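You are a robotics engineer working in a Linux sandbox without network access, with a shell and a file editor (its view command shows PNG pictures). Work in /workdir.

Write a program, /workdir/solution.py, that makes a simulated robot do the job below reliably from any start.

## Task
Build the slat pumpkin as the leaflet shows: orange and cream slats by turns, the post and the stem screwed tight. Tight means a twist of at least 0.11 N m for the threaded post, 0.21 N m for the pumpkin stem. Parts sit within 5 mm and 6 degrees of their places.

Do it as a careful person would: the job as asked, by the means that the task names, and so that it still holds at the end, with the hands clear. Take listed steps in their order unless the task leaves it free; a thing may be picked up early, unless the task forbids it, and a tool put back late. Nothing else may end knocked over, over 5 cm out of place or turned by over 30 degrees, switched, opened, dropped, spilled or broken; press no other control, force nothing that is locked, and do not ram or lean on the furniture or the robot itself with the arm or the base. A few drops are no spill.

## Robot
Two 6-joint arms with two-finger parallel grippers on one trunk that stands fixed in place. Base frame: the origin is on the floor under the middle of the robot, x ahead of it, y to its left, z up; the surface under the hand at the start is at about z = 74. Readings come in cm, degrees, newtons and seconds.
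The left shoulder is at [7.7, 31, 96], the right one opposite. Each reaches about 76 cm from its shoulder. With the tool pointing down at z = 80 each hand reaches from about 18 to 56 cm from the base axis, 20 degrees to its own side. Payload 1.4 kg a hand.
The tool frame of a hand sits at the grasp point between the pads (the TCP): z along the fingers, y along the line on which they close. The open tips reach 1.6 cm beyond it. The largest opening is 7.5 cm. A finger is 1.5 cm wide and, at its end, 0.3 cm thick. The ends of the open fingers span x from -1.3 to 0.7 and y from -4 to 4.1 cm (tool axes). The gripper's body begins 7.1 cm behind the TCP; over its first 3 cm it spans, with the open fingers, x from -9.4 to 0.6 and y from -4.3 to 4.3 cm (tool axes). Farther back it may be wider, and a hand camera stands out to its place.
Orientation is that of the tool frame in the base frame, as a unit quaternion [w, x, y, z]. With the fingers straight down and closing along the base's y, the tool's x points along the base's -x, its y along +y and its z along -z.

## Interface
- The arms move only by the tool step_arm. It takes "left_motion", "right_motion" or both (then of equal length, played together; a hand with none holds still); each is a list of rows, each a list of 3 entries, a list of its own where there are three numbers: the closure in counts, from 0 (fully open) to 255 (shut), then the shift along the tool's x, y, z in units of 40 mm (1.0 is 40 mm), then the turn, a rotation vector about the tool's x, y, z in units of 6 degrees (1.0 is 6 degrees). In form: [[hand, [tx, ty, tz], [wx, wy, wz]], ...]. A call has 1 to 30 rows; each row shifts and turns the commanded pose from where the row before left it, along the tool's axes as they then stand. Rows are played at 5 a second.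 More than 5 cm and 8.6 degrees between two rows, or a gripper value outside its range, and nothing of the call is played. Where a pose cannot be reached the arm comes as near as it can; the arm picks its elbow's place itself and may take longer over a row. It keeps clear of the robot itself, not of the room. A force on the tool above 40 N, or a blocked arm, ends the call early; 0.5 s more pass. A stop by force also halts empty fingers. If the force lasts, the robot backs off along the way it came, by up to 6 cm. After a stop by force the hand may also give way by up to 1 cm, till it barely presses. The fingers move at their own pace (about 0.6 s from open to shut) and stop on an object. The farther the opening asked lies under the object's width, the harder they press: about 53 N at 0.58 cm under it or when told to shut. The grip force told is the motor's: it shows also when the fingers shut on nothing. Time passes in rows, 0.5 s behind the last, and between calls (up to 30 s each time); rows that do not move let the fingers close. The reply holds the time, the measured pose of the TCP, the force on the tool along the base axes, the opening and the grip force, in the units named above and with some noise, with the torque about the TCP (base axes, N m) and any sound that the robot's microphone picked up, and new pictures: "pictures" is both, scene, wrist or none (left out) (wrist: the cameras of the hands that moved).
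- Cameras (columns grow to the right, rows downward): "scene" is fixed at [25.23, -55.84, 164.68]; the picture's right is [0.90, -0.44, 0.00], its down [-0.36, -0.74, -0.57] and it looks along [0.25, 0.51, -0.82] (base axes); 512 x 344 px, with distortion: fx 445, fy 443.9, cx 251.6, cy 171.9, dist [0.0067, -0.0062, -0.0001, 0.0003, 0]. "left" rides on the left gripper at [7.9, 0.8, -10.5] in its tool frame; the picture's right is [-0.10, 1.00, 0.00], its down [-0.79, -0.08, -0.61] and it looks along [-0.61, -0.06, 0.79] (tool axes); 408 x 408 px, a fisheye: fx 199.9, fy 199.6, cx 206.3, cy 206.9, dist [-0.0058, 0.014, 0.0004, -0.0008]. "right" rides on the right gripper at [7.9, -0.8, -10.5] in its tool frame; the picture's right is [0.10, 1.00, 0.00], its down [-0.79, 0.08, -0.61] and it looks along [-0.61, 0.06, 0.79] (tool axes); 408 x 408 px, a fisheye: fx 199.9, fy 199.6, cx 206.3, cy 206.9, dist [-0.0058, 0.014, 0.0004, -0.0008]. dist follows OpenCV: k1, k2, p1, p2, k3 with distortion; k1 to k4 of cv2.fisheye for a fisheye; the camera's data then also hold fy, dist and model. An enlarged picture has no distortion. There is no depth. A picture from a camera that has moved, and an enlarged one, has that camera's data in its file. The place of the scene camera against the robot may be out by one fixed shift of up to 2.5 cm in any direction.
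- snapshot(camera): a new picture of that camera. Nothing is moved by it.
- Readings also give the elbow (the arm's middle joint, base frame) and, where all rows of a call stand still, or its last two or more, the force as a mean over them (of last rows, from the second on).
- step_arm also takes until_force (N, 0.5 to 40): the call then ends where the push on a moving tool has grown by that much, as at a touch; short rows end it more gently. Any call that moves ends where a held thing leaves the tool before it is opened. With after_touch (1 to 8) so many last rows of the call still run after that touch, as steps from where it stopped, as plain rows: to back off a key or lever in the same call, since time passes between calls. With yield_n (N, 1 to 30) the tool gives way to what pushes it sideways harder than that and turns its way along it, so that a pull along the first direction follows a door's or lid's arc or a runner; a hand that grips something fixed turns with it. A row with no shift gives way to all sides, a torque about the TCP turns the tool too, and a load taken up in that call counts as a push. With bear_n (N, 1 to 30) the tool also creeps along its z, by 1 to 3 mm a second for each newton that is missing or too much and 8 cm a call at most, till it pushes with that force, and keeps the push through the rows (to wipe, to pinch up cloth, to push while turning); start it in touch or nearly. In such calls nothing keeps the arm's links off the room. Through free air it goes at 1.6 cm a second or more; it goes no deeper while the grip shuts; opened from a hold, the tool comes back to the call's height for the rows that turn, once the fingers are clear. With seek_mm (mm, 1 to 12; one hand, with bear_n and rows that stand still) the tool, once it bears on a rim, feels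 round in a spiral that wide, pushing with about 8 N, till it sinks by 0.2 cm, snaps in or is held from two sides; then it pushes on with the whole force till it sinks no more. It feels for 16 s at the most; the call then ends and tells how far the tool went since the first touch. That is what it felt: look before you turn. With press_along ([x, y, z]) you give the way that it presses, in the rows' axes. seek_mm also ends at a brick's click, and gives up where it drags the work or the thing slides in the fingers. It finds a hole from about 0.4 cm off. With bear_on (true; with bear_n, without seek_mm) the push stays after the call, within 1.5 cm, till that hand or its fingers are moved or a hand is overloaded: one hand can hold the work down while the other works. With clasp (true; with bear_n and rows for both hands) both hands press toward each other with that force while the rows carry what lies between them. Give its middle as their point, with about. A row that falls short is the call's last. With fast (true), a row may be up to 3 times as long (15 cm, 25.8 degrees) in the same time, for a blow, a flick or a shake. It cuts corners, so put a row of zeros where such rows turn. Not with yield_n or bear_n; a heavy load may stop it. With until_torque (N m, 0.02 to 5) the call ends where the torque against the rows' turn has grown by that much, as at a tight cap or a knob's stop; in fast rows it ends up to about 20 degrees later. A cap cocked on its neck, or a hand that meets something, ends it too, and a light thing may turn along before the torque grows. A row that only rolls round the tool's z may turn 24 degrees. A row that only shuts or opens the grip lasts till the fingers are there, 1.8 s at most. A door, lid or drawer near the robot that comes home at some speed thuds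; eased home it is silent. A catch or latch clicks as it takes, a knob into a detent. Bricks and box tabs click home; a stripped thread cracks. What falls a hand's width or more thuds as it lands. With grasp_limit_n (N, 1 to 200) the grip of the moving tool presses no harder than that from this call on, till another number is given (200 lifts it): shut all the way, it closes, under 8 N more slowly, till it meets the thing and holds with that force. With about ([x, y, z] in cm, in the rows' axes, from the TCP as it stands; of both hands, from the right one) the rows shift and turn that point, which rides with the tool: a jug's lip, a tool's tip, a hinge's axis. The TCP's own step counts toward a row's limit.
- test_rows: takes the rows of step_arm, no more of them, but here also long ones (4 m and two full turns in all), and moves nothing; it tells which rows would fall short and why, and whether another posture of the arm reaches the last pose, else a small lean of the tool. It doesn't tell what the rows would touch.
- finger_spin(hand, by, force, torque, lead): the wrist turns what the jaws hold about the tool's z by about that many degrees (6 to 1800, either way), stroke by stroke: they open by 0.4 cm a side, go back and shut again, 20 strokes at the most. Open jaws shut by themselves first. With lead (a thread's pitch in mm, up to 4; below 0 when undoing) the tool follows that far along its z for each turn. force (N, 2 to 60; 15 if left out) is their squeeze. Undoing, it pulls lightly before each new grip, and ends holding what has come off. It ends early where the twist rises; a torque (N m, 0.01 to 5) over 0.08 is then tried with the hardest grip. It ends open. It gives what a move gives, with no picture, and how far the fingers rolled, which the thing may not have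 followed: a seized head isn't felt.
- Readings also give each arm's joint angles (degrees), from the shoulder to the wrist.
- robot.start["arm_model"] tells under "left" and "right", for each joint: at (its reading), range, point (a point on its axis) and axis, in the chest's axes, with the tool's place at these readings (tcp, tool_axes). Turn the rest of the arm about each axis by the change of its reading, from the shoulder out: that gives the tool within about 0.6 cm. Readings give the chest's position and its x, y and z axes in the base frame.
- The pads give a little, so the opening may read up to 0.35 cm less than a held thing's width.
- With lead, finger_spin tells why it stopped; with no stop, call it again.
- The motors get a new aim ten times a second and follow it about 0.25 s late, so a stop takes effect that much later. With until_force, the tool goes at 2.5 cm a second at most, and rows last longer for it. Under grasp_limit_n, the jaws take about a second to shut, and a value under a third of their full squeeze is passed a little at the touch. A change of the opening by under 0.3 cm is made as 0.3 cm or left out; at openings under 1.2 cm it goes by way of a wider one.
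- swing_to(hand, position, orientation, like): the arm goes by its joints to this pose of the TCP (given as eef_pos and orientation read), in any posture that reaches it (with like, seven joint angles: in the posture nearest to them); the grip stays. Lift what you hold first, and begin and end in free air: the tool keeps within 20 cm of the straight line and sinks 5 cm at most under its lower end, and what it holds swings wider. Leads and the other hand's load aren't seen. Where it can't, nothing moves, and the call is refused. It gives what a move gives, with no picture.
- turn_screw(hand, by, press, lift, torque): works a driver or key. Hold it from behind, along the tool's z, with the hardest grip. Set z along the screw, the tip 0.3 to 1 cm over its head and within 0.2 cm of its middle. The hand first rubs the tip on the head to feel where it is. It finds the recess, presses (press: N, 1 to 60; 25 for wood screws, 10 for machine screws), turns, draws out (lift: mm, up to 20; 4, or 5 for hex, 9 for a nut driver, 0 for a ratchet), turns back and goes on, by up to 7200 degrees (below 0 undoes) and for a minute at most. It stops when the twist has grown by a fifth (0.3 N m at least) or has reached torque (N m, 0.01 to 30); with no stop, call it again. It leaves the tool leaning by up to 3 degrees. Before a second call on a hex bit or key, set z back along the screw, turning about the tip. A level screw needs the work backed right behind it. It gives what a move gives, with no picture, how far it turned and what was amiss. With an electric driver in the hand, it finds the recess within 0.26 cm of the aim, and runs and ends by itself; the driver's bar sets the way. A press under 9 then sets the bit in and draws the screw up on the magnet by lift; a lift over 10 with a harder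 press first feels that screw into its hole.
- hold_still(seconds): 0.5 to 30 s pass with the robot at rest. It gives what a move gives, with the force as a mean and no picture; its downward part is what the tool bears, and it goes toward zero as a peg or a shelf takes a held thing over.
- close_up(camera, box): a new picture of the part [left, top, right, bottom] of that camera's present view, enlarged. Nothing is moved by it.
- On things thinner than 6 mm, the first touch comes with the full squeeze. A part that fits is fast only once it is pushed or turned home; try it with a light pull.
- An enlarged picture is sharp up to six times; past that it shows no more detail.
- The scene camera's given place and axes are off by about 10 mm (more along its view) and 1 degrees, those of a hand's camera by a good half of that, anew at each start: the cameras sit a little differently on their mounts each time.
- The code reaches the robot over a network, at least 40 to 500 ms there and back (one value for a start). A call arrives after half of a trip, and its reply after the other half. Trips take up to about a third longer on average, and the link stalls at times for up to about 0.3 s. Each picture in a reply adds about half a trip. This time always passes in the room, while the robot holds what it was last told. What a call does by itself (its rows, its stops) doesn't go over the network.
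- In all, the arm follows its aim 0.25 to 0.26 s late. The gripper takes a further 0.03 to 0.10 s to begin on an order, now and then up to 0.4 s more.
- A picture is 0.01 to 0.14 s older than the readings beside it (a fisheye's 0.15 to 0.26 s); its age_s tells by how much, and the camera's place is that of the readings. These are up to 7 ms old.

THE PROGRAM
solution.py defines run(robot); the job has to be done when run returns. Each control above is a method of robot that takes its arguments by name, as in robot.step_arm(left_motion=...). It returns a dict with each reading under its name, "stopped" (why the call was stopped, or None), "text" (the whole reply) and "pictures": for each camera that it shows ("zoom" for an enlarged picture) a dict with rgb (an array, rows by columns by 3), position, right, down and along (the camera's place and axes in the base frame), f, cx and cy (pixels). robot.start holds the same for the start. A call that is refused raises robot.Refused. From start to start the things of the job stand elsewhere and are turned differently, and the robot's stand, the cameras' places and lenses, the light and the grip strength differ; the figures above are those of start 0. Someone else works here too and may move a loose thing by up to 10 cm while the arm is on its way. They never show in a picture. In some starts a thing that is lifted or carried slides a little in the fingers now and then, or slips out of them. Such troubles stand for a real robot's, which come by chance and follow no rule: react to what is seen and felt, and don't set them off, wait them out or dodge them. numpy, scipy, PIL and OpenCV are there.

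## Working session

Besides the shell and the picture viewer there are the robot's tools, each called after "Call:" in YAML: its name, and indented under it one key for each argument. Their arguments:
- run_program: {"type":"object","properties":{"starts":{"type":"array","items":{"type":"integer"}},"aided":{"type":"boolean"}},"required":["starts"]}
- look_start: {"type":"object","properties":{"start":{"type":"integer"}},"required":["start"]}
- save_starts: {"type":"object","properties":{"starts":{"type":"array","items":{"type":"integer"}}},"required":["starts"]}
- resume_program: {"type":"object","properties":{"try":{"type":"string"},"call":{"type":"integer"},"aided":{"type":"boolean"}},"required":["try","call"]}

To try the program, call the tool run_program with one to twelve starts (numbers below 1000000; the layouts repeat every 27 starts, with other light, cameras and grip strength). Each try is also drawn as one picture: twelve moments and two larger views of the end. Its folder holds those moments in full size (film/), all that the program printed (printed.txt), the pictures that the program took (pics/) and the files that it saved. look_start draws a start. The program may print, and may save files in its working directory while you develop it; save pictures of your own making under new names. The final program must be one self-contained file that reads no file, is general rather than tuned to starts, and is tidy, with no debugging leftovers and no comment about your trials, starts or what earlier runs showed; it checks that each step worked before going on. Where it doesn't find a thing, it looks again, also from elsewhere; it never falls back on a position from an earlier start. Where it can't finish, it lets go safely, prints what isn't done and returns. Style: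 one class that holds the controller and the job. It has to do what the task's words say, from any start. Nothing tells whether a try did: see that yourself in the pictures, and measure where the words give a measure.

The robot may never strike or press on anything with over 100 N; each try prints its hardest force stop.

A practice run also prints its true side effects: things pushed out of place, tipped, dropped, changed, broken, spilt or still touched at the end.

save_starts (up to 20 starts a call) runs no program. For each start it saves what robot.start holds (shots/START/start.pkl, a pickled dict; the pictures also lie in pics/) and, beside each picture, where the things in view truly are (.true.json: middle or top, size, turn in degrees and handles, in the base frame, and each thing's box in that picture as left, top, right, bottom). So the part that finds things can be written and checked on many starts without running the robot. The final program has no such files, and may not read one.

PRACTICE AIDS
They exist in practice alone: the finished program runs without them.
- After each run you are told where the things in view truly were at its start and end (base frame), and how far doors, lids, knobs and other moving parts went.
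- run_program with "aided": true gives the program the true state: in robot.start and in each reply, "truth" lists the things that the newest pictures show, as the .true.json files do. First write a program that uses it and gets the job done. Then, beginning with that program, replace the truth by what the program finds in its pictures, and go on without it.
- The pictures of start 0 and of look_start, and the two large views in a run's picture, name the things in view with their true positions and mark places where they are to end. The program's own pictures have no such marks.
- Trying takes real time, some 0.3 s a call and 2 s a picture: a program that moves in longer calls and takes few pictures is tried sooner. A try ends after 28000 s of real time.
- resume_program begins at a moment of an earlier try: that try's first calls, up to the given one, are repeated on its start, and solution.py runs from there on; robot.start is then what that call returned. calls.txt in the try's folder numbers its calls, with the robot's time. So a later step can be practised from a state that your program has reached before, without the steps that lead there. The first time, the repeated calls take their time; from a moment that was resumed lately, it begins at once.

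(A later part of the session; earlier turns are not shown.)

Call:
run_program:
  starts: [5406,8101,8103,8105,8107,8109,8111,8113,8116,8119,8121,8124]

```text
start 5406: the program ran to its end; ended at 1553 s after 880 calls; force stops 0; side effects: none; picture: runs/053_start5406/film.png
truly, at the start (base frame, cm): slotted disc middle [43.0, 1.2, 75.8], turned -70.0 degrees; orange pumpkin slat middle [50.5, 28.7, 81.7], turned 0.0 degrees; cream pumpkin slat middle [50.5, 24.6, 81.7], turned 0.0 degrees; orange pumpkin slat middle [50.5, -26.4, 81.7], turned 0.0 degrees; cream pumpkin slat middle [50.5, 16.4, 81.7], turned 0.0 degrees; orange pumpkin slat middle [50.5, 20.5, 81.7], turned 0.0 degrees; cream pumpkin slat middle [50.5, -22.3, 81.7], turned 0.0 degrees; orange pumpkin slat middle [50.5, 12.3, 81.7], turned 0.0 degrees; cream pumpkin slat middle [50.5, -38.7, 81.7], turned 0.0 degrees; orange pumpkin slat middle [50.5, -34.6, 81.7], turned 0.0 degrees; cream pumpkin slat middle [50.5, -30.5, 81.7], turned 0.0 degrees; leaf cap middle [72.0, -34.8, 75.1], turned 134.0 degrees; threaded post middle [62.5, 15.0, 82.2], turned -90.0 degrees; pumpkin stem middle [64.7, -4.6, 76.4], turned 166.0 degrees; bow tie joiner middle [45.5, 41.9, 75.6], turned -90.0 degrees; bow tie joiner middle [45.5, 48.3, 75.6], turned -90.0 degrees
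truly, at the end (base frame, cm): slotted disc middle [26.4, -0.2, 75.8], turned -115.0 degrees; orange pumpkin slat middle [24.3, -5.0, 82.1], turned -114.0 degrees; cream pumpkin slat middle [21.9, -2.8, 82.1], turned -150.0 degrees; orange pumpkin slat middle [30.3, -3.8, 82.1], turned -42.0 degrees; cream pumpkin slat middle [22.6, 3.3, 82.1], turned 137.0 degrees; orange pumpkin slat middle [21.3, 0.3, 82.1], turned 173.0 degrees; cream pumpkin slat middle [27.5, -5.4, 82.1], turned -78.0 degrees; orange pumpkin slat middle [25.4, 4.8, 82.1], turned 102.0 degrees; cream pumpkin slat middle [28.6, 4.5, 82.1], turned 65.0 degrees; orange pumpkin slat middle [31.0, 2.3, 82.1], turned 30.0 degrees; cream pumpkin slat middle [31.6, -0.8, 82.1], turned -7.0 degrees; leaf cap middle [26.5, -0.3, 89.5], turned 137.0 degrees; threaded post middle [26.4, -0.2, 84.1], turned -116.0 degrees; pumpkin stem middle [26.4, -0.2, 93.0], turned 145.0 degrees; bow tie joiner middle [45.5, 41.9, 75.6], turned -90.0 degrees; bow tie joiner middle [45.5, 48.3, 75.6], turned -90.0 degrees
The pumpkin is built.

start 8101: the program ran to its end; ended at 1639 s after 1024 calls; force stops 0; side effects: none; picture: runs/053_start8101/film.png
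truly, at the start (base frame, cm): slotted disc middle [57.4, 0.0, 75.8], turned 2.0 degrees; orange pumpkin slat middle [50.5, 33.7, 81.7], turned 0.0 degrees; cream pumpkin slat middle [50.5, 29.6, 81.7], turned 0.0 degrees; orange pumpkin slat middle [50.5, -21.4, 81.7], turned 0.0 degrees; cream pumpkin slat middle [50.5, 21.4, 81.7], turned 0.0 degrees; orange pumpkin slat middle [50.5, 25.5, 81.7], turned 0.0 degrees; cream pumpkin slat middle [50.5, -17.3, 81.7], turned 0.0 degrees; orange pumpkin slat middle [50.5, 17.3, 81.7], turned 0.0 degrees; cream pumpkin slat middle [50.5, -33.7, 81.7], turned 0.0 degrees; orange pumpkin slat middle [50.5, -29.6, 81.7], turned 0.0 degrees; cream pumpkin slat middle [50.5, -25.5, 81.7], turned 0.0 degrees; leaf cap middle [63.7, -14.1, 75.1], turned -9.0 degrees; threaded post middle [62.5, 20.0, 82.2], turned -90.0 degrees; pumpkin stem middle [69.3, 2.8, 76.4], turned -97.0 degrees; cone pick middle [22.5, -66.5, 78.1], turned -90.0 degrees; rose pick middle [30.8, -66.4, 77.0], turned -90.0 degrees
truly, at the end (base frame, cm): slotted disc middle [29.0, 1.4, 75.8], turned 15.0 degrees; orange pumpkin slat middle [31.9, -3.0, 82.1], turned -57.0 degrees; cream pumpkin slat middle [29.6, -15.2, 74.3], turned 21.0 degrees; orange pumpkin slat middle [34.0, 2.7, 82.1], turned 15.0 degrees; cream pumpkin slat middle [26.2, 5.7, 82.1], turned 123.0 degrees; orange pumpkin slat middle [25.7, -2.7, 82.1], turned -128.0 degrees; cream pumpkin slat middle [28.8, -3.8, 82.1], turned -93.0 degrees; orange pumpkin slat middle [24.2, 3.2, 82.1], turned 159.0 degrees; cream pumpkin slat middle [32.3, 5.4, 82.1], turned 51.0 degrees; orange pumpkin slat middle [29.3, 6.6, 82.1], turned 87.0 degrees; cream pumpkin slat middle [33.9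, -0.5, 82.1], turned -21.0 degrees; leaf cap middle [29.0, 1.3, 89.5], turned -22.0 degrees; threaded post middle [29.0, 1.4, 84.1], turned -61.0 degrees; pumpkin stem middle [29.0, 1.4, 93.0], turned -163.0 degrees; bow tie joiner middle [45.5, 46.9, 75.6], turned -90.0 degrees; bow tie joiner middle [45.5, 53.3, 75.6], turned -90.0 degrees
The pumpkin is built.

start 8103: the program ran to its end; ended at 1536 s after 878 calls; force stops 0; side effects: none; picture: runs/053_start8103/film.png
truly, at the start (base frame, cm): slotted disc middle [49.1, -3.8, 75.8], turned -23.0 degrees; orange pumpkin slat middle [50.5, 28.7, 81.7], turned 0.0 degrees; cream pumpkin slat middle [50.5, 24.6, 81.7], turned 0.0 degrees; orange pumpkin slat middle [50.5, -26.4, 81.7], turned 0.0 degrees; cream pumpkin slat middle [50.5, 16.4, 81.7], turned 0.0 degrees; orange pumpkin slat middle [50.5, 20.5, 81.7], turned 0.0 degrees; cream pumpkin slat middle [50.5, -22.3, 81.7], turned 0.0 degrees; orange pumpkin slat middle [50.5, 12.3, 81.7], turned 0.0 degrees; cream pumpkin slat middle [50.5, -38.7, 81.7], turned 0.0 degrees; orange pumpkin slat middle [50.5, -34.6, 81.7], turned 0.0 degrees; cream pumpkin slat middle [50.5, -30.5, 81.7], turned 0.0 degrees; leaf cap middle [63.0, -24.6, 75.1], turned -63.0 degrees; threaded post middle [62.5, 15.0, 82.2], turned -90.0 degrees; pumpkin stem middle [65.1, -13.3, 76.4], turned -94.0 degrees; bow tie joiner middle [45.5, 41.9, 75.6], turned -90.0 degrees; bow tie joiner middle [45.5, 48.3, 75.6], turned -90.0 degrees
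truly, at the end (base frame, cm): slotted disc middle [27.6, -0.3, 75.8], turned -10.0 degrees; orange pumpkin slat middle [31.2, -4.0, 82.1], turned -46.0 degrees; cream pumpkin slat middle [22.9, -2.6, 82.1], turned -153.0 degrees; orange pumpkin slat middle [32.2, 2.1, 82.1], turned 26.0 degrees; cream pumpkin slat middle [23.9, 3.5, 82.1], turned 135.0 degrees; orange pumpkin slat middle [25.1, -4.9, 82.1], turned -117.0 degrees; cream pumpkin slat middle [28.3, -5.4, 82.1], turned -82.0 degrees; orange pumpkin slat middle [22.4, 0.6, 82.1], turned 171.0 degrees; cream pumpkin slat middle [30.0, 4.4, 82.1], turned 63.0 degrees; orange pumpkin slat middle [26.8, 4.9, 82.1], turned 99.0 degrees; cream pumpkin slat middle [32.7, -1.1, 82.1], turned -9.0 degrees; leaf cap middle [27.6, -0.3, 89.5], turned -46.0 degrees; threaded post middle [27.6, -0.3, 84.1], turned -59.0 degrees; pumpkin stem middle [27.6, -0.3, 93.0], turned -111.0 degrees; bow tie joiner middle [45.5, 41.9, 75.6], turned -90.0 degrees; bow tie joiner middle [45.5, 48.3, 75.6], turned -90.0 degrees
The pumpkin is built.

start 8105: the program ran to its end; ended at 1449 s after 858 calls; force stops 0; side effects: none; picture: runs/053_start8105/film.png
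truly, at the start (base frame, cm): slotted disc middle [54.6, 7.6, 75.8], turned 110.0 degrees; orange pumpkin slat middle [50.5, 38.7, 81.7], turned 0.0 degrees; cream pumpkin slat middle [50.5, 34.6, 81.7], turned 0.0 degrees; orange pumpkin slat middle [50.5, -16.4, 81.7], turned 0.0 degrees; cream pumpkin slat middle [50.5, 26.4, 81.7], turned 0.0 degrees; orange pumpkin slat middle [50.5, 30.5, 81.7], turned 0.0 degrees; cream pumpkin slat middle [50.5, -12.3, 81.7], turned 0.0 degrees; orange pumpkin slat middle [50.5, 22.3, 81.7], turned 0.0 degrees; cream pumpkin slat middle [50.5, -28.7, 81.7], turned 0.0 degrees; orange pumpkin slat middle [50.5, -24.6, 81.7], turned 0.0 degrees; cream pumpkin slat middle [50.5, -20.5, 81.7], turned 0.0 degrees; leaf cap middle [64.0, -18.7, 75.1], turned 155.0 degrees; threaded post middle [62.5, 25.0, 82.2], turned -90.0 degrees; pumpkin stem middle [67.8, 15.1, 76.4], turned -90.0 degrees; cone pick middle [22.5, -61.5, 78.1], turned -90.0 degrees; rose pick middle [30.8, -61.4, 77.0], turned -90.0 degrees
truly, at the end (base frame, cm): slotted disc middle [28.8, 1.1, 75.8], turned 65.0 degrees; orange pumpkin slat middle [26.7, -3.7, 82.1], turned -115.0 degrees; cream pumpkin slat middle [24.3, -1.5, 82.1], turned -151.0 degrees; orange pumpkin slat middle [32.7, -2.5, 82.1], turned -43.0 degrees; cream pumpkin slat middle [25.0, 4.6, 82.1], turned 138.0 degrees; orange pumpkin slat middle [23.7, 1.7, 82.1], turned 174.0 degrees; cream pumpkin slat middle [29.9, -4.0, 82.1], turned -79.0 degrees; orange pumpkin slat middle [27.8, 6.2, 82.1], turned 101.0 degrees; cream pumpkin slat middle [31.1, 5.8, 82.1], turned 64.0 degrees; orange pumpkin slat middle [33.4, 3.6, 82.1], turned 29.0 degrees; cream pumpkin slat middle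 [34.0, 0.4, 82.1], turned -7.0 degrees; leaf cap middle [28.9, 1.1, 89.5], turned 136.0 degrees; threaded post middle [28.8, 1.1, 84.1], turned -128.0 degrees; pumpkin stem middle [28.8, 1.1, 93.0], turned 178.0 degrees; cone pick middle [22.5, -61.5, 78.1], turned -90.0 degrees; rose pick middle [30.8, -61.4, 77.0], turned -90.0 degrees
The pumpkin is built.

start 8107: the program ran to its end; ended at 1471 s after 896 calls; force stops 0; side effects: none; picture: runs/053_start8107/film.png
truly, at the start (base frame, cm): slotted disc middle [48.0, 3.5, 75.8], turned 101.0 degrees; orange pumpkin slat middle [50.5, 38.7, 81.7], turned 0.0 degrees; cream pumpkin slat middle [50.5, 34.6, 81.7], turned 0.0 degrees; orange pumpkin slat middle [50.5, -16.4, 81.7], turned 0.0 degrees; cream pumpkin slat middle [50.5, 26.4, 81.7], turned 0.0 degrees; orange pumpkin slat middle [50.5, 30.5, 81.7], turned 0.0 degrees; cream pumpkin slat middle [50.5, -12.3, 81.7], turned 0.0 degrees; orange pumpkin slat middle [50.5, 22.3, 81.7], turned 0.0 degrees; cream pumpkin slat middle [50.5, -28.7, 81.7], turned 0.0 degrees; orange pumpkin slat middle [50.5, -24.6, 81.7], turned 0.0 degrees; cream pumpkin slat middle [50.5, -20.5, 81.7], turned 0.0 degrees; leaf cap middle [48.9, -39.4, 75.1], turned 0.0 degrees; threaded post middle [62.5, 25.0, 82.2], turned -90.0 degrees; pumpkin stem middle [56.1, 17.5, 76.4], turned 84.0 degrees; cone pick middle [22.5, -61.5, 78.1], turned -90.0 degrees; rose pick middle [30.8, -61.4, 77.0], turned -90.0 degrees
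truly, at the end (base frame, cm): slotted disc middle [28.7, 1.3, 75.8], turned 122.0 degrees; orange pumpkin slat middle [31.4, -3.2, 82.1], turned -58.0 degrees; cream pumpkin slat middle [23.6, 0.0, 82.1], turned -166.0 degrees; orange pumpkin slat middle [33.7, 2.5, 82.1], turned 14.0 degrees; cream pumpkin slat middle [25.9, 5.7, 82.1], turned 122.0 degrees; orange pumpkin slat middle [25.3, -2.7, 82.1], turned -130.0 degrees; cream pumpkin slat middle [28.3, -3.9, 82.1], turned -94.0 degrees; orange pumpkin slat middle [23.9, 3.2, 82.1], turned 158.0 degrees; cream pumpkin slat middle [32.0, 5.3, 82.1], turned 50.0 degrees; orange pumpkin slat middle [29.1, 6.5, 82.1], turned 86.0 degrees; cream pumpkin slat middle [33.5, -0.7, 82.1], turned -22.0 degrees; leaf cap middle [28.6, 1.2, 89.5], turned -23.0 degrees; threaded post middle [28.7, 1.3, 84.1], turned -62.0 degrees; pumpkin stem middle [28.7, 1.3, 93.0], turned -11.0 degrees; cone pick middle [22.5, -61.5, 78.1], turned -90.0 degrees; rose pick middle [30.8, -61.4, 77.0], turned -90.0 degrees
The pumpkin is built.

start 8109: the program ran to its end; ended at 1445 s after 867 calls; force stops 0; side effects: none; picture: runs/053_start8109/film.png
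truly, at the start (base frame, cm): slotted disc middle [42.0, -5.7, 75.8], turned -83.0 degrees; orange pumpkin slat middle [50.5, 33.7, 81.7], turned 0.0 degrees; cream pumpkin slat middle [50.5, 29.6, 81.7], turned 0.0 degrees; orange pumpkin slat middle [50.5, -21.4, 81.7], turned 0.0 degrees; cream pumpkin slat middle [50.5, 21.4, 81.7], turned 0.0 degrees; orange pumpkin slat middle [50.5, 25.5, 81.7], turned 0.0 degrees; cream pumpkin slat middle [50.5, -17.3, 81.7], turned 0.0 degrees; orange pumpkin slat middle [50.5, 17.3, 81.7], turned 0.0 degrees; cream pumpkin slat middle [50.5, -33.7, 81.7], turned 0.0 degrees; orange pumpkin slat middle [50.5, -29.6, 81.7], turned 0.0 degrees; cream pumpkin slat middle [50.5, -25.5, 81.7], turned 0.0 degrees; leaf cap middle [56.9, -4.8, 75.1], turned 92.0 degrees; threaded post middle [62.5, 20.0, 82.2], turned -90.0 degrees; pumpkin stem middle [50.7, 8.2, 76.4], turned -65.0 degrees; cone pick middle [22.5, -66.5, 78.1], turned -90.0 degrees; bow tie joiner middle [45.5, 46.9, 75.6], turned -90.0 degrees
truly, at the end (base frame, cm): slotted disc middle [29.0, 1.3, 75.8], turned -106.0 degrees; orange pumpkin slat middle [27.6, -3.7, 82.1], turned -105.0 degrees; cream pumpkin slat middle [24.9, -1.9, 82.1], turned -142.0 degrees; orange pumpkin slat middle [33.3, -1.5, 82.1], turned -33.0 degrees; cream pumpkin slat middle [24.7, 4.2, 82.1], turned 147.0 degrees; orange pumpkin slat middle [23.8, 1.1, 82.1], turned -177.0 degrees; cream pumpkin slat middle [30.8, -3.5, 82.1], turned -69.0 degrees; orange pumpkin slat middle [27.2, 6.2, 82.1], turned 111.0 degrees; cream pumpkin slat middle [30.4, 6.4, 82.1], turned 74.0 degrees; orange pumpkin slat middle [33.1, 4.6, 82.1], turned 39.0 degrees; cream pumpkin slat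 middle [34.2, 1.5, 82.1], turned 2.0 degrees; leaf cap middle [29.0, 1.4, 89.5], turned 2.0 degrees; threaded post middle [29.0, 1.3, 84.1], turned -103.0 degrees; pumpkin stem middle [29.0, 1.3, 93.0], turned -126.0 degrees; bow tie joiner middle [45.5, 46.9, 75.6], turned -90.0 degrees; bow tie joiner middle [45.5, 53.3, 75.6], turned -90.0 degrees
The pumpkin is built.

start 8111: the program ran to its end; ended at 1502 s after 923 calls; force stops 0; side effects: none; picture: runs/053_start8111/film.png
truly, at the start (base frame, cm): slotted disc middle [52.4, 6.2, 75.8], turned 12.0 degrees; orange pumpkin slat middle [50.5, 38.7, 81.7], turned 0.0 degrees; cream pumpkin slat middle [50.5, 34.6, 81.7], turned 0.0 degrees; orange pumpkin slat middle [50.5, -16.4, 81.7], turned 0.0 degrees; cream pumpkin slat middle [50.5, 26.4, 81.7], turned 0.0 degrees; orange pumpkin slat middle [50.5, 30.5, 81.7], turned 0.0 degrees; cream pumpkin slat middle [50.5, -12.3, 81.7], turned 0.0 degrees; orange pumpkin slat middle [50.5, 22.3, 81.7], turned 0.0 degrees; cream pumpkin slat middle [50.5, -28.7, 81.7], turned 0.0 degrees; orange pumpkin slat middle [50.5, -24.6, 81.7], turned 0.0 degrees; cream pumpkin slat middle [50.5, -20.5, 81.7], turned 0.0 degrees; leaf cap middle [63.1, -25.8, 75.1], turned -96.0 degrees; threaded post middle [62.5, 25.0, 82.2], turned -90.0 degrees; pumpkin stem middle [67.9, 17.3, 76.4], turned -155.0 degrees; cone pick middle [22.5, -61.5, 78.1], turned -90.0 degrees; rose pick middle [30.8, -61.4, 77.0], turned -90.0 degrees
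truly, at the end (base frame, cm): slotted disc middle [29.3, 2.4, 75.8], turned -143.0 degrees; orange pumpkin slat middle [25.0, 5.4, 82.1], turned 145.0 degrees; cream pumpkin slat middle [33.5, 5.5, 82.1], turned 37.0 degrees; orange pumpkin slat middle [25.1, -0.8, 82.1], turned -143.0 degrees; cream pumpkin slat middle [33.6, -0.7, 82.1], turned -35.0 degrees; orange pumpkin slat middle [30.8, 7.3, 82.1], turned 73.0 degrees; cream pumpkin slat middle [27.6, 7.3, 82.1], turned 109.0 degrees; orange pumpkin slat middle [34.5, 2.4, 82.1], turned 1.0 degrees; cream pumpkin slat middle [27.8, -2.6, 82.1], turned -107.0 degrees; orange pumpkin slat middle [31.0, -2.6, 82.1], turned -71.0 degrees; cream pumpkin slat middle [24.1, 2.3, 82.1], turned -179.0 degrees; leaf cap middle [29.2, 2.3, 89.5], turned -1.0 degrees; threaded post middle [29.3, 2.4, 84.1], turned 120.0 degrees; pumpkin stem middle [29.3, 2.4, 93.0], turned -53.0 degrees; cone pick middle [22.5, -61.5, 78.1], turned -90.0 degrees; rose pick middle [30.8, -61.4, 77.0], turned -90.0 degrees
The pumpkin is built.

start 8113: the program ran to its end; ended at 1569 s after 911 calls; force stops 0; side effects: none; picture: runs/053_start8113/film.png
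truly, at the start (base frame, cm): slotted disc middle [50.9, -5.5, 75.8], turned -77.0 degrees; orange pumpkin slat middle [50.5, 28.7, 81.7], turned 0.0 degrees; cream pumpkin slat middle [50.5, 24.6, 81.7], turned 0.0 degrees; orange pumpkin slat middle [50.5, -26.4, 81.7], turned 0.0 degrees; cream pumpkin slat middle [50.5, 16.4, 81.7], turned 0.0 degrees; orange pumpkin slat middle [50.5, 20.5, 81.7], turned 0.0 degrees; cream pumpkin slat middle [50.5, -22.3, 81.7], turned 0.0 degrees; orange pumpkin slat middle [50.5, 12.3, 81.7], turned 0.0 degrees; cream pumpkin slat middle [50.5, -38.7, 81.7], turned 0.0 degrees; orange pumpkin slat middle [50.5, -34.6, 81.7], turned 0.0 degrees; cream pumpkin slat middle [50.5, -30.5, 81.7], turned 0.0 degrees; leaf cap middle [67.6, -6.2, 75.1], turned -89.0 degrees; threaded post middle [62.5, 15.0, 82.2], turned -90.0 degrees; pumpkin stem middle [65.1, 4.7, 76.4], turned -45.0 degrees; cone pick middle [22.5, -71.5, 78.1], turned -90.0 degrees; bow tie joiner middle [45.5, 41.9, 75.6], turned -90.0 degrees
truly, at the end (base frame, cm): slotted disc middle [28.5, 0.9, 75.8], turned 42.0 degrees; orange pumpkin slat middle [32.4, 4.4, 82.1], turned 42.0 degrees; cream pumpkin slat middle [33.7, 1.4, 82.1], turned 6.0 degrees; orange pumpkin slat middle [26.4, 5.7, 82.1], turned 114.0 degrees; cream pumpkin slat middle [30.6, -3.9, 82.1], turned -65.0 degrees; orange pumpkin slat middle [33.0, -1.7, 82.1], turned -30.0 degrees; cream pumpkin slat middle [29.6, 6.0, 82.1], turned 78.0 degrees; orange pumpkin slat middle [27.4, -4.2, 82.1], turned -102.0 degrees; cream pumpkin slat middle [24.6, -2.6, 82.1], turned -139.0 degrees; orange pumpkin slat middle [23.4, 0.4, 82.1], turned -174.0 degrees; cream pumpkin slat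 middle [24.0, 3.5, 82.1], turned 150.0 degrees; leaf cap middle [28.5, 0.9, 89.5], turned -31.0 degrees; threaded post middle [28.5, 0.9, 84.1], turned 41.0 degrees; pumpkin stem middle [28.5, 0.9, 93.0], turned 59.0 degrees; bow tie joiner middle [45.5, 41.9, 75.6], turned -90.0 degrees; bow tie joiner middle [45.5, 48.3, 75.6], turned -90.0 degrees
The pumpkin is built.

start 8116: the program ran to its end; ended at 1466 s after 899 calls; force stops 0; side effects: none; picture: runs/053_start8116/film.png
truly, at the start (base frame, cm): slotted disc middle [51.2, 4.4, 75.8], turned 180.0 degrees; orange pumpkin slat middle [50.5, 38.7, 81.7], turned 0.0 degrees; cream pumpkin slat middle [50.5, 34.6, 81.7], turned 0.0 degrees; orange pumpkin slat middle [50.5, -16.4, 81.7], turned 0.0 degrees; cream pumpkin slat middle [50.5, 26.4, 81.7], turned 0.0 degrees; orange pumpkin slat middle [50.5, 30.5, 81.7], turned 0.0 degrees; cream pumpkin slat middle [50.5, -12.3, 81.7], turned 0.0 degrees; orange pumpkin slat middle [50.5, 22.3, 81.7], turned 0.0 degrees; cream pumpkin slat middle [50.5, -28.7, 81.7], turned 0.0 degrees; orange pumpkin slat middle [50.5, -24.6, 81.7], turned 0.0 degrees; cream pumpkin slat middle [50.5, -20.5, 81.7], turned 0.0 degrees; leaf cap middle [65.4, -4.0, 75.1], turned -110.0 degrees; threaded post middle [62.5, 25.0, 82.2], turned -90.0 degrees; pumpkin stem middle [57.5, 17.2, 76.4], turned 177.0 degrees; cone pick middle [22.5, -61.5, 78.1], turned -90.0 degrees; rose pick middle [30.8, -61.4, 77.0], turned -90.0 degrees
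truly, at the end (base frame, cm): slotted disc middle [28.9, 1.1, 75.8], turned -41.0 degrees; orange pumpkin slat middle [26.9, -3.7, 82.1], turned -113.0 degrees; cream pumpkin slat middle [24.5, -1.6, 82.1], turned -149.0 degrees; orange pumpkin slat middle [32.9, -2.3, 82.1], turned -41.0 degrees; cream pumpkin slat middle [25.0, 4.5, 82.1], turned 140.0 degrees; orange pumpkin slat middle [23.7, 1.6, 82.1], turned 176.0 degrees; cream pumpkin slat middle [30.1, -3.9, 82.1], turned -76.0 degrees; orange pumpkin slat middle [27.7, 6.2, 82.1], turned 104.0 degrees; cream pumpkin slat middle [31.0, 5.9, 82.1], turned 67.0 degrees; orange pumpkin slat middle [33.4, 3.8, 82.1], turned 31.0 degrees; cream pumpkin slat middle [34.1, 0.7, 82.1], turned -5.0 degrees; leaf cap middle [29.0, 1.1, 89.5], turned 139.0 degrees; threaded post middle [28.9, 1.1, 84.1], turned 55.0 degrees; pumpkin stem middle [28.9, 1.1, 93.0], turned 89.0 degrees; cone pick middle [22.5, -61.5, 78.1], turned -90.0 degrees; rose pick middle [30.8, -61.4, 77.0], turned -90.0 degrees
The pumpkin is built.

start 8119: the program ran to its end; ended at 1355 s after 840 calls; force stops 0; side effects: none; picture: runs/053_start8119/film.png
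truly, at the start (base frame, cm): slotted disc middle [47.9, 5.2, 75.8], turned -93.0 degrees; orange pumpkin slat middle [50.5, 38.7, 81.7], turned 0.0 degrees; cream pumpkin slat middle [50.5, 34.6, 81.7], turned 0.0 degrees; orange pumpkin slat middle [50.5, -16.4, 81.7], turned 0.0 degrees; cream pumpkin slat middle [50.5, 26.4, 81.7], turned 0.0 degrees; orange pumpkin slat middle [50.5, 30.5, 81.7], turned 0.0 degrees; cream pumpkin slat middle [50.5, -12.3, 81.7], turned 0.0 degrees; orange pumpkin slat middle [50.5, 22.3, 81.7], turned 0.0 degrees; cream pumpkin slat middle [50.5, -28.7, 81.7], turned 0.0 degrees; orange pumpkin slat middle [50.5, -24.6, 81.7], turned 0.0 degrees; cream pumpkin slat middle [50.5, -20.5, 81.7], turned 0.0 degrees; leaf cap middle [63.9, -8.2, 75.1], turned -10.0 degrees; threaded post middle [62.5, 25.0, 82.2], turned -90.0 degrees; pumpkin stem middle [68.3, 4.5, 76.4], turned -168.0 degrees; bow tie joiner middle [45.5, 51.9, 75.6], turned -90.0 degrees; bow tie joiner middle [45.5, 58.3, 75.6], turned -90.0 degrees
truly, at the end (base frame, cm): slotted disc middle [28.2, 0.7, 75.8], turned 84.0 degrees; orange pumpkin slat middle [25.6, 5.2, 82.1], turned 120.0 degrees; cream pumpkin slat middle [33.3, 1.8, 82.1], turned 12.0 degrees; orange pumpkin slat middle [23.1, -0.4, 82.1], turned -168.0 degrees; cream pumpkin slat middle [30.9, -3.8, 82.1], turned -59.0 degrees; orange pumpkin slat middle [31.7, 4.6, 82.1], turned 48.0 degrees; cream pumpkin slat middle [28.7, 5.9, 82.1], turned 85.0 degrees; orange pumpkin slat middle [33.0, -1.4, 82.1], turned -24.0 degrees; cream pumpkin slat middle [24.8, -3.2, 82.1], turned -132.0 degrees; orange pumpkin slat middle [27.7, -4.5, 82.1], turned -96.0 degrees; cream pumpkin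 slat middle [23.4, 2.8, 82.1], turned 156.0 degrees; leaf cap middle [28.2, 0.7, 89.5], turned 121.0 degrees; threaded post middle [28.2, 0.7, 84.1], turned 95.0 degrees; pumpkin stem middle [28.2, 0.7, 93.0], turned -79.0 degrees; cone pick middle [22.5, -61.5, 78.1], turned -90.0 degrees; rose pick middle [30.8, -61.4, 77.0], turned -90.0 degrees
The pumpkin is built.

start 8121: the program ran to its end; ended at 1535 s after 929 calls; force stops 0; side effects: none; picture: runs/053_start8121/film.png
truly, at the start (base frame, cm): slotted disc middle [41.8, 12.5, 75.8], turned 95.0 degrees; orange pumpkin slat middle [50.5, 38.7, 81.7], turned 0.0 degrees; cream pumpkin slat middle [50.5, 34.6, 81.7], turned 0.0 degrees; orange pumpkin slat middle [50.5, -16.4, 81.7], turned 0.0 degrees; cream pumpkin slat middle [50.5, 26.4, 81.7], turned 0.0 degrees; orange pumpkin slat middle [50.5, 30.5, 81.7], turned 0.0 degrees; cream pumpkin slat middle [50.5, -12.3, 81.7], turned 0.0 degrees; orange pumpkin slat middle [50.5, 22.3, 81.7], turned 0.0 degrees; cream pumpkin slat middle [50.5, -28.7, 81.7], turned 0.0 degrees; orange pumpkin slat middle [50.5, -24.6, 81.7], turned 0.0 degrees; cream pumpkin slat middle [50.5, -20.5, 81.7], turned 0.0 degrees; leaf cap middle [65.7, -19.3, 75.1], turned 86.0 degrees; threaded post middle [62.5, 25.0, 82.2], turned -90.0 degrees; pumpkin stem middle [58.7, 15.9, 76.4], turned 67.0 degrees; cone pick middle [22.5, -61.5, 78.1], turned -90.0 degrees; rose pick middle [30.8, -61.4, 77.0], turned -90.0 degrees
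truly, at the end (base frame, cm): slotted disc middle [28.5, 0.6, 75.8], turned -99.0 degrees; orange pumpkin slat middle [26.0, 5.3, 82.1], turned 118.0 degrees; cream pumpkin slat middle [33.6, 1.5, 82.1], turned 9.0 degrees; orange pumpkin slat middle [23.3, -0.2, 82.1], turned -171.0 degrees; cream pumpkin slat middle [30.9, -4.0, 82.1], turned -62.0 degrees; orange pumpkin slat middle [32.1, 4.3, 82.1], turned 46.0 degrees; cream pumpkin slat middle [29.2, 5.8, 82.1], turned 82.0 degrees; orange pumpkin slat middle [33.1, -1.7, 82.1], turned -26.0 degrees; cream pumpkin slat middle [24.8, -3.1, 82.1], turned -135.0 degrees; orange pumpkin slat middle [27.7, -4.5, 82.1], turned -98.0 degrees; cream pumpkin slat middle [23.8, 2.9, 82.1], turned 154.0 degrees; leaf cap middle [28.4, 0.6, 89.5], turned 151.0 degrees; threaded post middle [28.5, 0.6, 84.1], turned 84.0 degrees; pumpkin stem middle [28.5, 0.6, 93.0], turned 152.0 degrees; cone pick middle [22.5, -61.5, 78.1], turned -90.0 degrees; rose pick middle [30.8, -61.4, 77.0], turned -90.0 degrees
The pumpkin is built.

start 8124: the program ran to its end; ended at 1653 s after 872 calls; force stops 0; side effects: none; picture: runs/053_start8124/film.png
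truly, at the start (base frame, cm): slotted disc middle [42.0, 5.8, 75.8], turned -157.0 degrees; orange pumpkin slat middle [50.5, 38.7, 81.7], turned 0.0 degrees; cream pumpkin slat middle [50.5, 34.6, 81.7], turned 0.0 degrees; orange pumpkin slat middle [50.5, -16.4, 81.7], turned 0.0 degrees; cream pumpkin slat middle [50.5, 26.4, 81.7], turned 0.0 degrees; orange pumpkin slat middle [50.5, 30.5, 81.7], turned 0.0 degrees; cream pumpkin slat middle [50.5, -12.3, 81.7], turned 0.0 degrees; orange pumpkin slat middle [50.5, 22.3, 81.7], turned 0.0 degrees; cream pumpkin slat middle [50.5, -28.7, 81.7], turned 0.0 degrees; orange pumpkin slat middle [50.5, -24.6, 81.7], turned 0.0 degrees; cream pumpkin slat middle [50.5, -20.5, 81.7], turned 0.0 degrees; leaf cap middle [60.4, -12.3, 75.1], turned -85.0 degrees; threaded post middle [62.5, 25.0, 82.2], turned -90.0 degrees; pumpkin stem middle [56.0, 0.9, 76.4], turned 165.0 degrees; bow tie joiner middle [45.5, 51.9, 75.6], turned -90.0 degrees; bow tie joiner middle [45.5, 58.3, 75.6], turned -90.0 degrees
truly, at the end (base frame, cm): slotted disc middle [29.0, 1.3, 75.8], turned 131.0 degrees; orange pumpkin slat middle [26.4, -3.1, 82.1], turned -120.0 degrees; cream pumpkin slat middle [24.2, -0.7, 82.1], turned -157.0 degrees; orange pumpkin slat middle [32.5, -2.6, 82.1], turned -48.0 degrees; cream pumpkin slat middle [25.6, 5.3, 82.1], turned 132.0 degrees; orange pumpkin slat middle [23.9, 2.5, 82.1], turned 167.0 degrees; cream pumpkin slat middle [29.5, -3.8, 82.1], turned -84.0 degrees; orange pumpkin slat middle [28.5, 6.5, 82.1], turned 95.0 degrees; cream pumpkin slat middle [31.6, 5.8, 82.1], turned 59.0 degrees; orange pumpkin slat middle [33.8, 3.4, 82.1], turned 24.0 degrees; cream pumpkin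 slat middle [34.1, 0.2, 82.1], turned -12.0 degrees; leaf cap middle [29.0, 1.4, 89.5], turned 164.0 degrees; threaded post middle [29.0, 1.3, 84.1], turned -152.0 degrees; pumpkin stem middle [29.0, 1.3, 93.0], turned 88.0 degrees; cone pick middle [22.5, -61.5, 78.1], turned -90.0 degrees; rose pick middle [30.8, -61.4, 77.0], turned -90.0 degrees
The pumpkin is built.
```

```bash
cd /workdir; ls runs/053_start8101 | head -30; ls runs/053_start8101/pics | wc -l; ls runs/053_start8101/film; cat runs/053_start8101/printed.txt | tail -20; cmp solution.py dev_bak_053/final.py; wc -l solution.py
```

```text
calls.txt
film
film.png
pics
printed.txt
solution.py
330
00_0s.png
01_45s.png
02_96s.png
03_153s.png
04_243s.png
05_379s.png
06_593s.png
07_732s.png
08_909s.png
09_1119s.png
10_1380s.png
11_1639s.png
The pumpkin is built.
1755 solution.py
```

View /workdir/runs/053_start8101/film.png

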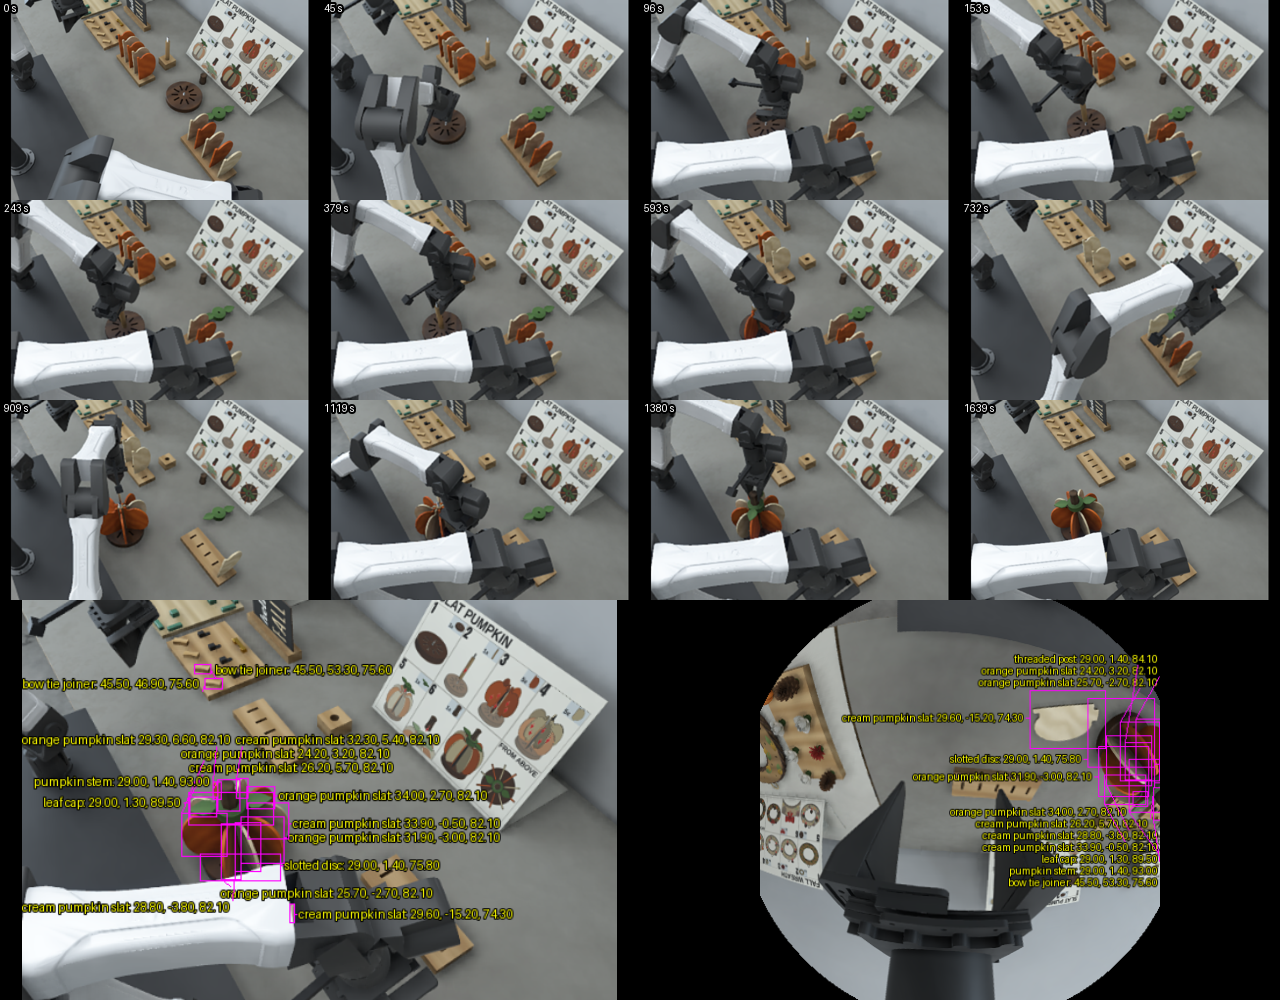

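```bash
cd /workdir/dev; cat e_slats.py
```

```text
    # ---- Steps 3 and 4: the slats ----

    def survey_rack(self, arm):
        """Finds the five slats in the rack on this hand's side."""
        for y, height in ((24, 101), (17, 99), (31, 103)):
            middle = np.array([48.0, y * arm.side, RACK_TOP])
            self.travel(arm, self.within_reach(arm, self.viewing_pose(arm, middle + [2, 0, 5], 0, 25, height)))
            view = self.close_up(arm, [middle + [x, y, z] for x in (-6, 10) for y in (-17, 17) for z in (0, 13)], 0)
            poses = poses_about(upright(middle), 9, 20.5, step=RACK_PITCH / 16)
            scores = outline_scores(view, SLAT_EDGES, poses, 0.13).reshape(-1, 161)
            rows = sum(scores[:, 16 * k:16 * k + 97] for k in range(5)) / 5
            row, column = np.unravel_index(rows.argmax(), rows.shape)
            found = poses.reshape(-1, 161, 4, 4)[row, column:column + 65:16]
            if rows.max() > 0.35 and scores[row, column:column + 65:16].min() > 0.2:
                return [SimpleNamespace(arm=arm, pose=pose, redness=slat_redness(view, pose)) for pose in found]
        raise RuntimeError(f'the {arm.name} rack of slats was not found')

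    def survey_racks(self):
        """Finds all ten slats; the five redder ones are the orange ones."""
        self.racked = self.survey_rack(self.right) + self.survey_rack(self.left)
        for rank, slat in enumerate(sorted(self.racked, key=lambda slat: slat.redness)):
            slat.colour = 'cream' if rank < 5 else 'orange'

    def pick_slat(self, slat, aside):
        """Lifts a slat out of its rack, after a look from so far aside. Gives whether the fingers hold it."""
        arm, planned = slat.arm, inverse(tool_pose(SLAT_GRIP, 0, SLAT_PITCH))
        arm.closure = closure_for(2.8)
        self.travel(arm, shifted(slat.pose @ inverse(planned), [-2, aside, 8]))
        view = self.close_up(arm, carry(slat.pose, SLAT_EDGES[:, 0]), 20)
        poses = poses_about(slat.pose, 1.2, 1.6)
        scores = outline_scores(view, SLAT_EDGES, poses, 0.1, even=True) - 0.1 * abs(poses[:, 0, 3] - slat.pose[0, 3])
        pose, share, _ = fit_outline(view, SLAT_EDGES, poses[scores.argmax()], [0.2, 0.5, 0.15, 0.5, 0.3, 2],
                                     pivot=(5, 0, 0))
        if share < 0.4:
            return False
        grip = pose @ inverse(planned)
        self.glide(arm, shifted(grip, 5.5 * UP), rest=0)
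        self.land(arm, shifted(grip, 2.5 * UP), grip, pace=0.7)
        self.set_fingers(arm, 0)
        held = inverse(self.hand(arm)) @ pose
        held = frame(held[:3, 3] * [1, 0, 1], turn(gap(planned, held)[3:] * [0, 1, 0]) @ planned[:3, :3])
        lifted = shifted(self.hand(arm), 3 * UP)
        self.glide(arm, lifted, pace=0.7, rest=0)
        if not self.holds(arm):
            self.set_fingers(arm, 2.8)
            return False
        arm.load, arm.held = SLAT_EDGES, held
        self.glide(arm, shifted(lifted, [-9, 0, CLEAR + 11.5 - lifted[2, 3]]), pace=2.5, rest=0)
        return True

    def view_held_slat(self, arm, gripped):
        if not self.holds(arm):
            raise RuntimeError('a slat slipped out')
        points = [carry(self.hand(arm) @ held, SLAT_EDGES[:, 0]) for held in (gripped, arm.held)]
        view = self.close_up(arm, np.vstack(points), 18)
        view.hidden[:] = 0      # the edges that count lie in front of the fingers
        return view

    def sight_held_slat(self, arm, earlier, gripped):
        """Measures how the slat has slid and turned since it was gripped, by a new view and one from elsewhere."""
        view = self.view_held_slat(arm, gripped)
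        earlier.pose = view.pose
        arm.held = track_held([earlier, view], self.hand(arm), SLAT, gripped)

    @staticmethod
    def slat_over(seat, held, out, aside, up, lean=10.0, tilt=0.0):
        """The tool's pose that has the tab's outer end so far from where it enters the slot."""
        corner = frame([TAB_CORNER[0] + out, aside, up], turn([tilt, lean, 0]))
        return seat @ corner @ frame(-TAB_CORNER) @ inverse(held)

    def insert_slat(self, arm, seat, side):
        """Sets the tab's lowest corner down beside the slot, slides it in and presses the slat home.

        Gives whether the slat has gone down at the slot by the depth of its tab.
        """
        tip = carry(arm.held, TAB_CORNER)

        def at(out, aside, up, lean=10.0, tilt=6.0):
            return self.slat_over(seat, arm.held, out, side * aside, up, lean, -side * tilt)

        def tip_now():
            return (carry(inverse(seat) @ self.hand(arm), tip) - [TAB_CORNER[0], 0, 0]) * [1, side, 1]

        def lead(out, aside, down):
            return self.push_lead(arm, tip, seat[:3, :3] @ [out, side * aside, -down])

        wanted, landed = np.array([-0.19, -0.2]), np.full(3, np.inf)
        self.glide(arm, at(1.0, 0, 1.7), rest=0)
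        self.land(arm, at(*wanted, 1.5), at(*wanted, 0.45))
        if tip_now()[2] > 1.6:      # the slat hangs lower than it was seen to, and rests on the disc
            return False
        aimed = wanted + 0.8 * (wanted - tip_now()[:2])
        for _ in range(6):
            self.peck(arm, at(*aimed, 0), 1.2, 0.4)
            last, landed = landed, tip_now()
            if landed[2] > 0.28 and abs(landed[2] - last[2]) > 0.12:    # it may have stopped in the air
                self.reckon_aim(arm, 0.7)
            elif np.abs(landed[:2] - wanted).max() < 0.15 or landed[2] < -0.3 and abs(landed[1]) < 0.15:
                break
            else:
                aimed += 0.9 * (wanted - landed[:2])
        if landed[2] > 0.7:
            return False
        resting = arm.aim.copy()
        for force in np.arange(1.2, 4.1, 0.55):
            reply = self.ease(arm, resting + lead(0.22 * force, force, 0.5), 2)
            slid, sunk = tip_now()[1] - 0.16 * force, landed[2] - tip_now()[2]
            if slid > (1.8 if sunk > 0.35 else 1.2) or cut_short(reply):
                return False
            if slid > max(-0.05, landed[1] + 0.1) or sunk > 0.2:
                break
        out, level = tip_now()[0], max(landed[2], -0.15)
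        self.ease(arm, resting + lead(1.8, 0.8, 2.0), 3)
        self.glide(arm, at(out, slid, level - 0.2, 9, 0), start=at(out, slid, level), lead=lead(1.3, 0.4, 2))
        self.glide(arm, at(0, slid, level - 0.5, 3, 0), at(0, slid, level - 1.3, 0, 0), pace=0.25,
                   start=at(out, slid, level - 0.2, 9, 0), lead=lead(0.7, 0, 2.5))
        self.ease(arm, arm.aim + lead(-0.7, 0, 1.5), 2)
        return abs(tip_now()[0]) < 1.2 and tip_now()[2] < min(level, 0.3) - 0.85

    def set_slat(self, arm, slot):
        """Carries the held slat to its slot and seats it there."""
        def beside(up, farther=0.0):
            seat = self.slot_pose(slot)
            eye = carry(inverse(seat) @ self.slat_over(seat, arm.held, 0, 0, up, 7.5), CAMERA_PLACE)
            return self.slat_over(seat, arm.held, max(3.5, POST_RADIUS - eye[0]) + farther, 0, up, 7.5)

        def look(points):
            view = self.close_up(arm, points, 4)
            cover(view, carry(self.carried(arm), SLAT_EDGES[:, 0]))
            return view

        side = 1 if wrap(heading(self.slot_pose(slot)[:3, 0]) - self.facing(arm, self.disc[:3, 3])) > 0 else -1
        gripped = arm.held
        for attempt in range(9):
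            self.travel(arm, self.within_reach(arm, beside(CLEAR - DISC_TOP)))
            from_above = self.sight_work(look(self.work_points()), 2.0)
            if not self.well_placed(1.4):
                raise LookupError('the disc has strayed')
            aloft = self.view_held_slat(arm, gripped)
            self.glide(arm, beside(1.7, 2.2 * (attempt % 2)), pace=2.0, rest=2)
            self.sight_held_slat(arm, aloft, gripped)
            around = carry(self.slot_pose(slot), [[x, y, 0] for x in (0, 9) for y in (-5, 5)])
            seen = self.sight_slots(look(around), 1.6, 9, 0.18)
            if seen is None and attempt == 0:
                continue
            seat = self.slot_pose(slot, from_above if seen is None else seen)
            if self.insert_slat(arm, seat, side if attempt % 3 < 2 else -side):
                self.release(arm, 1.9)
                self.lift(arm, 4.5)
                return
            self.ease(arm, arm.motors, 2)
            self.lift(arm, DISC_TOP + 1.4 - carry(self.carried(arm), TAB_CORNER)[2], pace=0.6)
        raise RuntimeError('a slat did not go into its slot')

    def check_slat(self, arm, slot):
        """Looks down on the slat just set, to see that it stands in its slot and not farther out."""
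        for swerve in (0, 20, -20):
            self.travel(arm, self.within_reach(arm, self.slot_pose(slot) @ tool_pose([8.5, 0, 25], swerve, 10)))
            view = self.close_up(arm, np.vstack([circle(self.disc[:3, 3] + z * UP, 10) for z in (0, 12)]), 2)
            fingers = view.hidden.copy()
            seat = self.slot_pose(slot, self.sight_work(view, 3.0))
            view.hidden = fingers
            seated = poses_about(seat, 0.4, 0.4)
            astray = [pose @ frame([x, 0, z]) for pose in poses_about(seat, 0, 0.6)
                      for x in np.arange(1.2, 4, 0.2) for z in (0, -TAB_CORNER[2])]
            scores = [outline_scores(view, SLAT_EDGES, poses, 0.13, even=True).max() for poses in (seated, astray)]
            if scores[0] > max(0.28, scores[1] - 0.12):
                return
        raise RuntimeError('a slat does not stand in its slot')

    def fit_slats(self, colour):
        """Sets the five slats of this colour into every other slot.

        One slot points straight ahead. Each hand fills slots that point away from its own side.
        """
        slats = sorted((slat for slat in self.racked if slat.colour == colour),
                       key=lambda slat: (slat.arm is self.right, abs(slat.pose[1, 3])))
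        first = min((slot for slot in range(10) if slot not in self.filled),
                    key=lambda slot: abs(wrap(heading(self.slot_pose(slot)[:3, 0]) + 144)))
        for index, slat in sorted(enumerate(slats), key=lambda job: job[1].arm is not self.busy):
            arm, slot = slat.arm, (first + 2 * index) % 10
            self.next_slot = slot, arm.side * min(arm.side * (72 * index - 144), 36)
            self.arrange_work()
            if not any(self.pick_slat(slat, aside) for aside in (0, 1.5, -1.5, 0)):
                raise RuntimeError(f'one of the {colour} slats could not be picked up')
            self.persist(self.set_slat, arm, slot)
            self.filled.add(slot)
            self.next_slot = None
            self.persist(self.check_slat, arm, slot)
```

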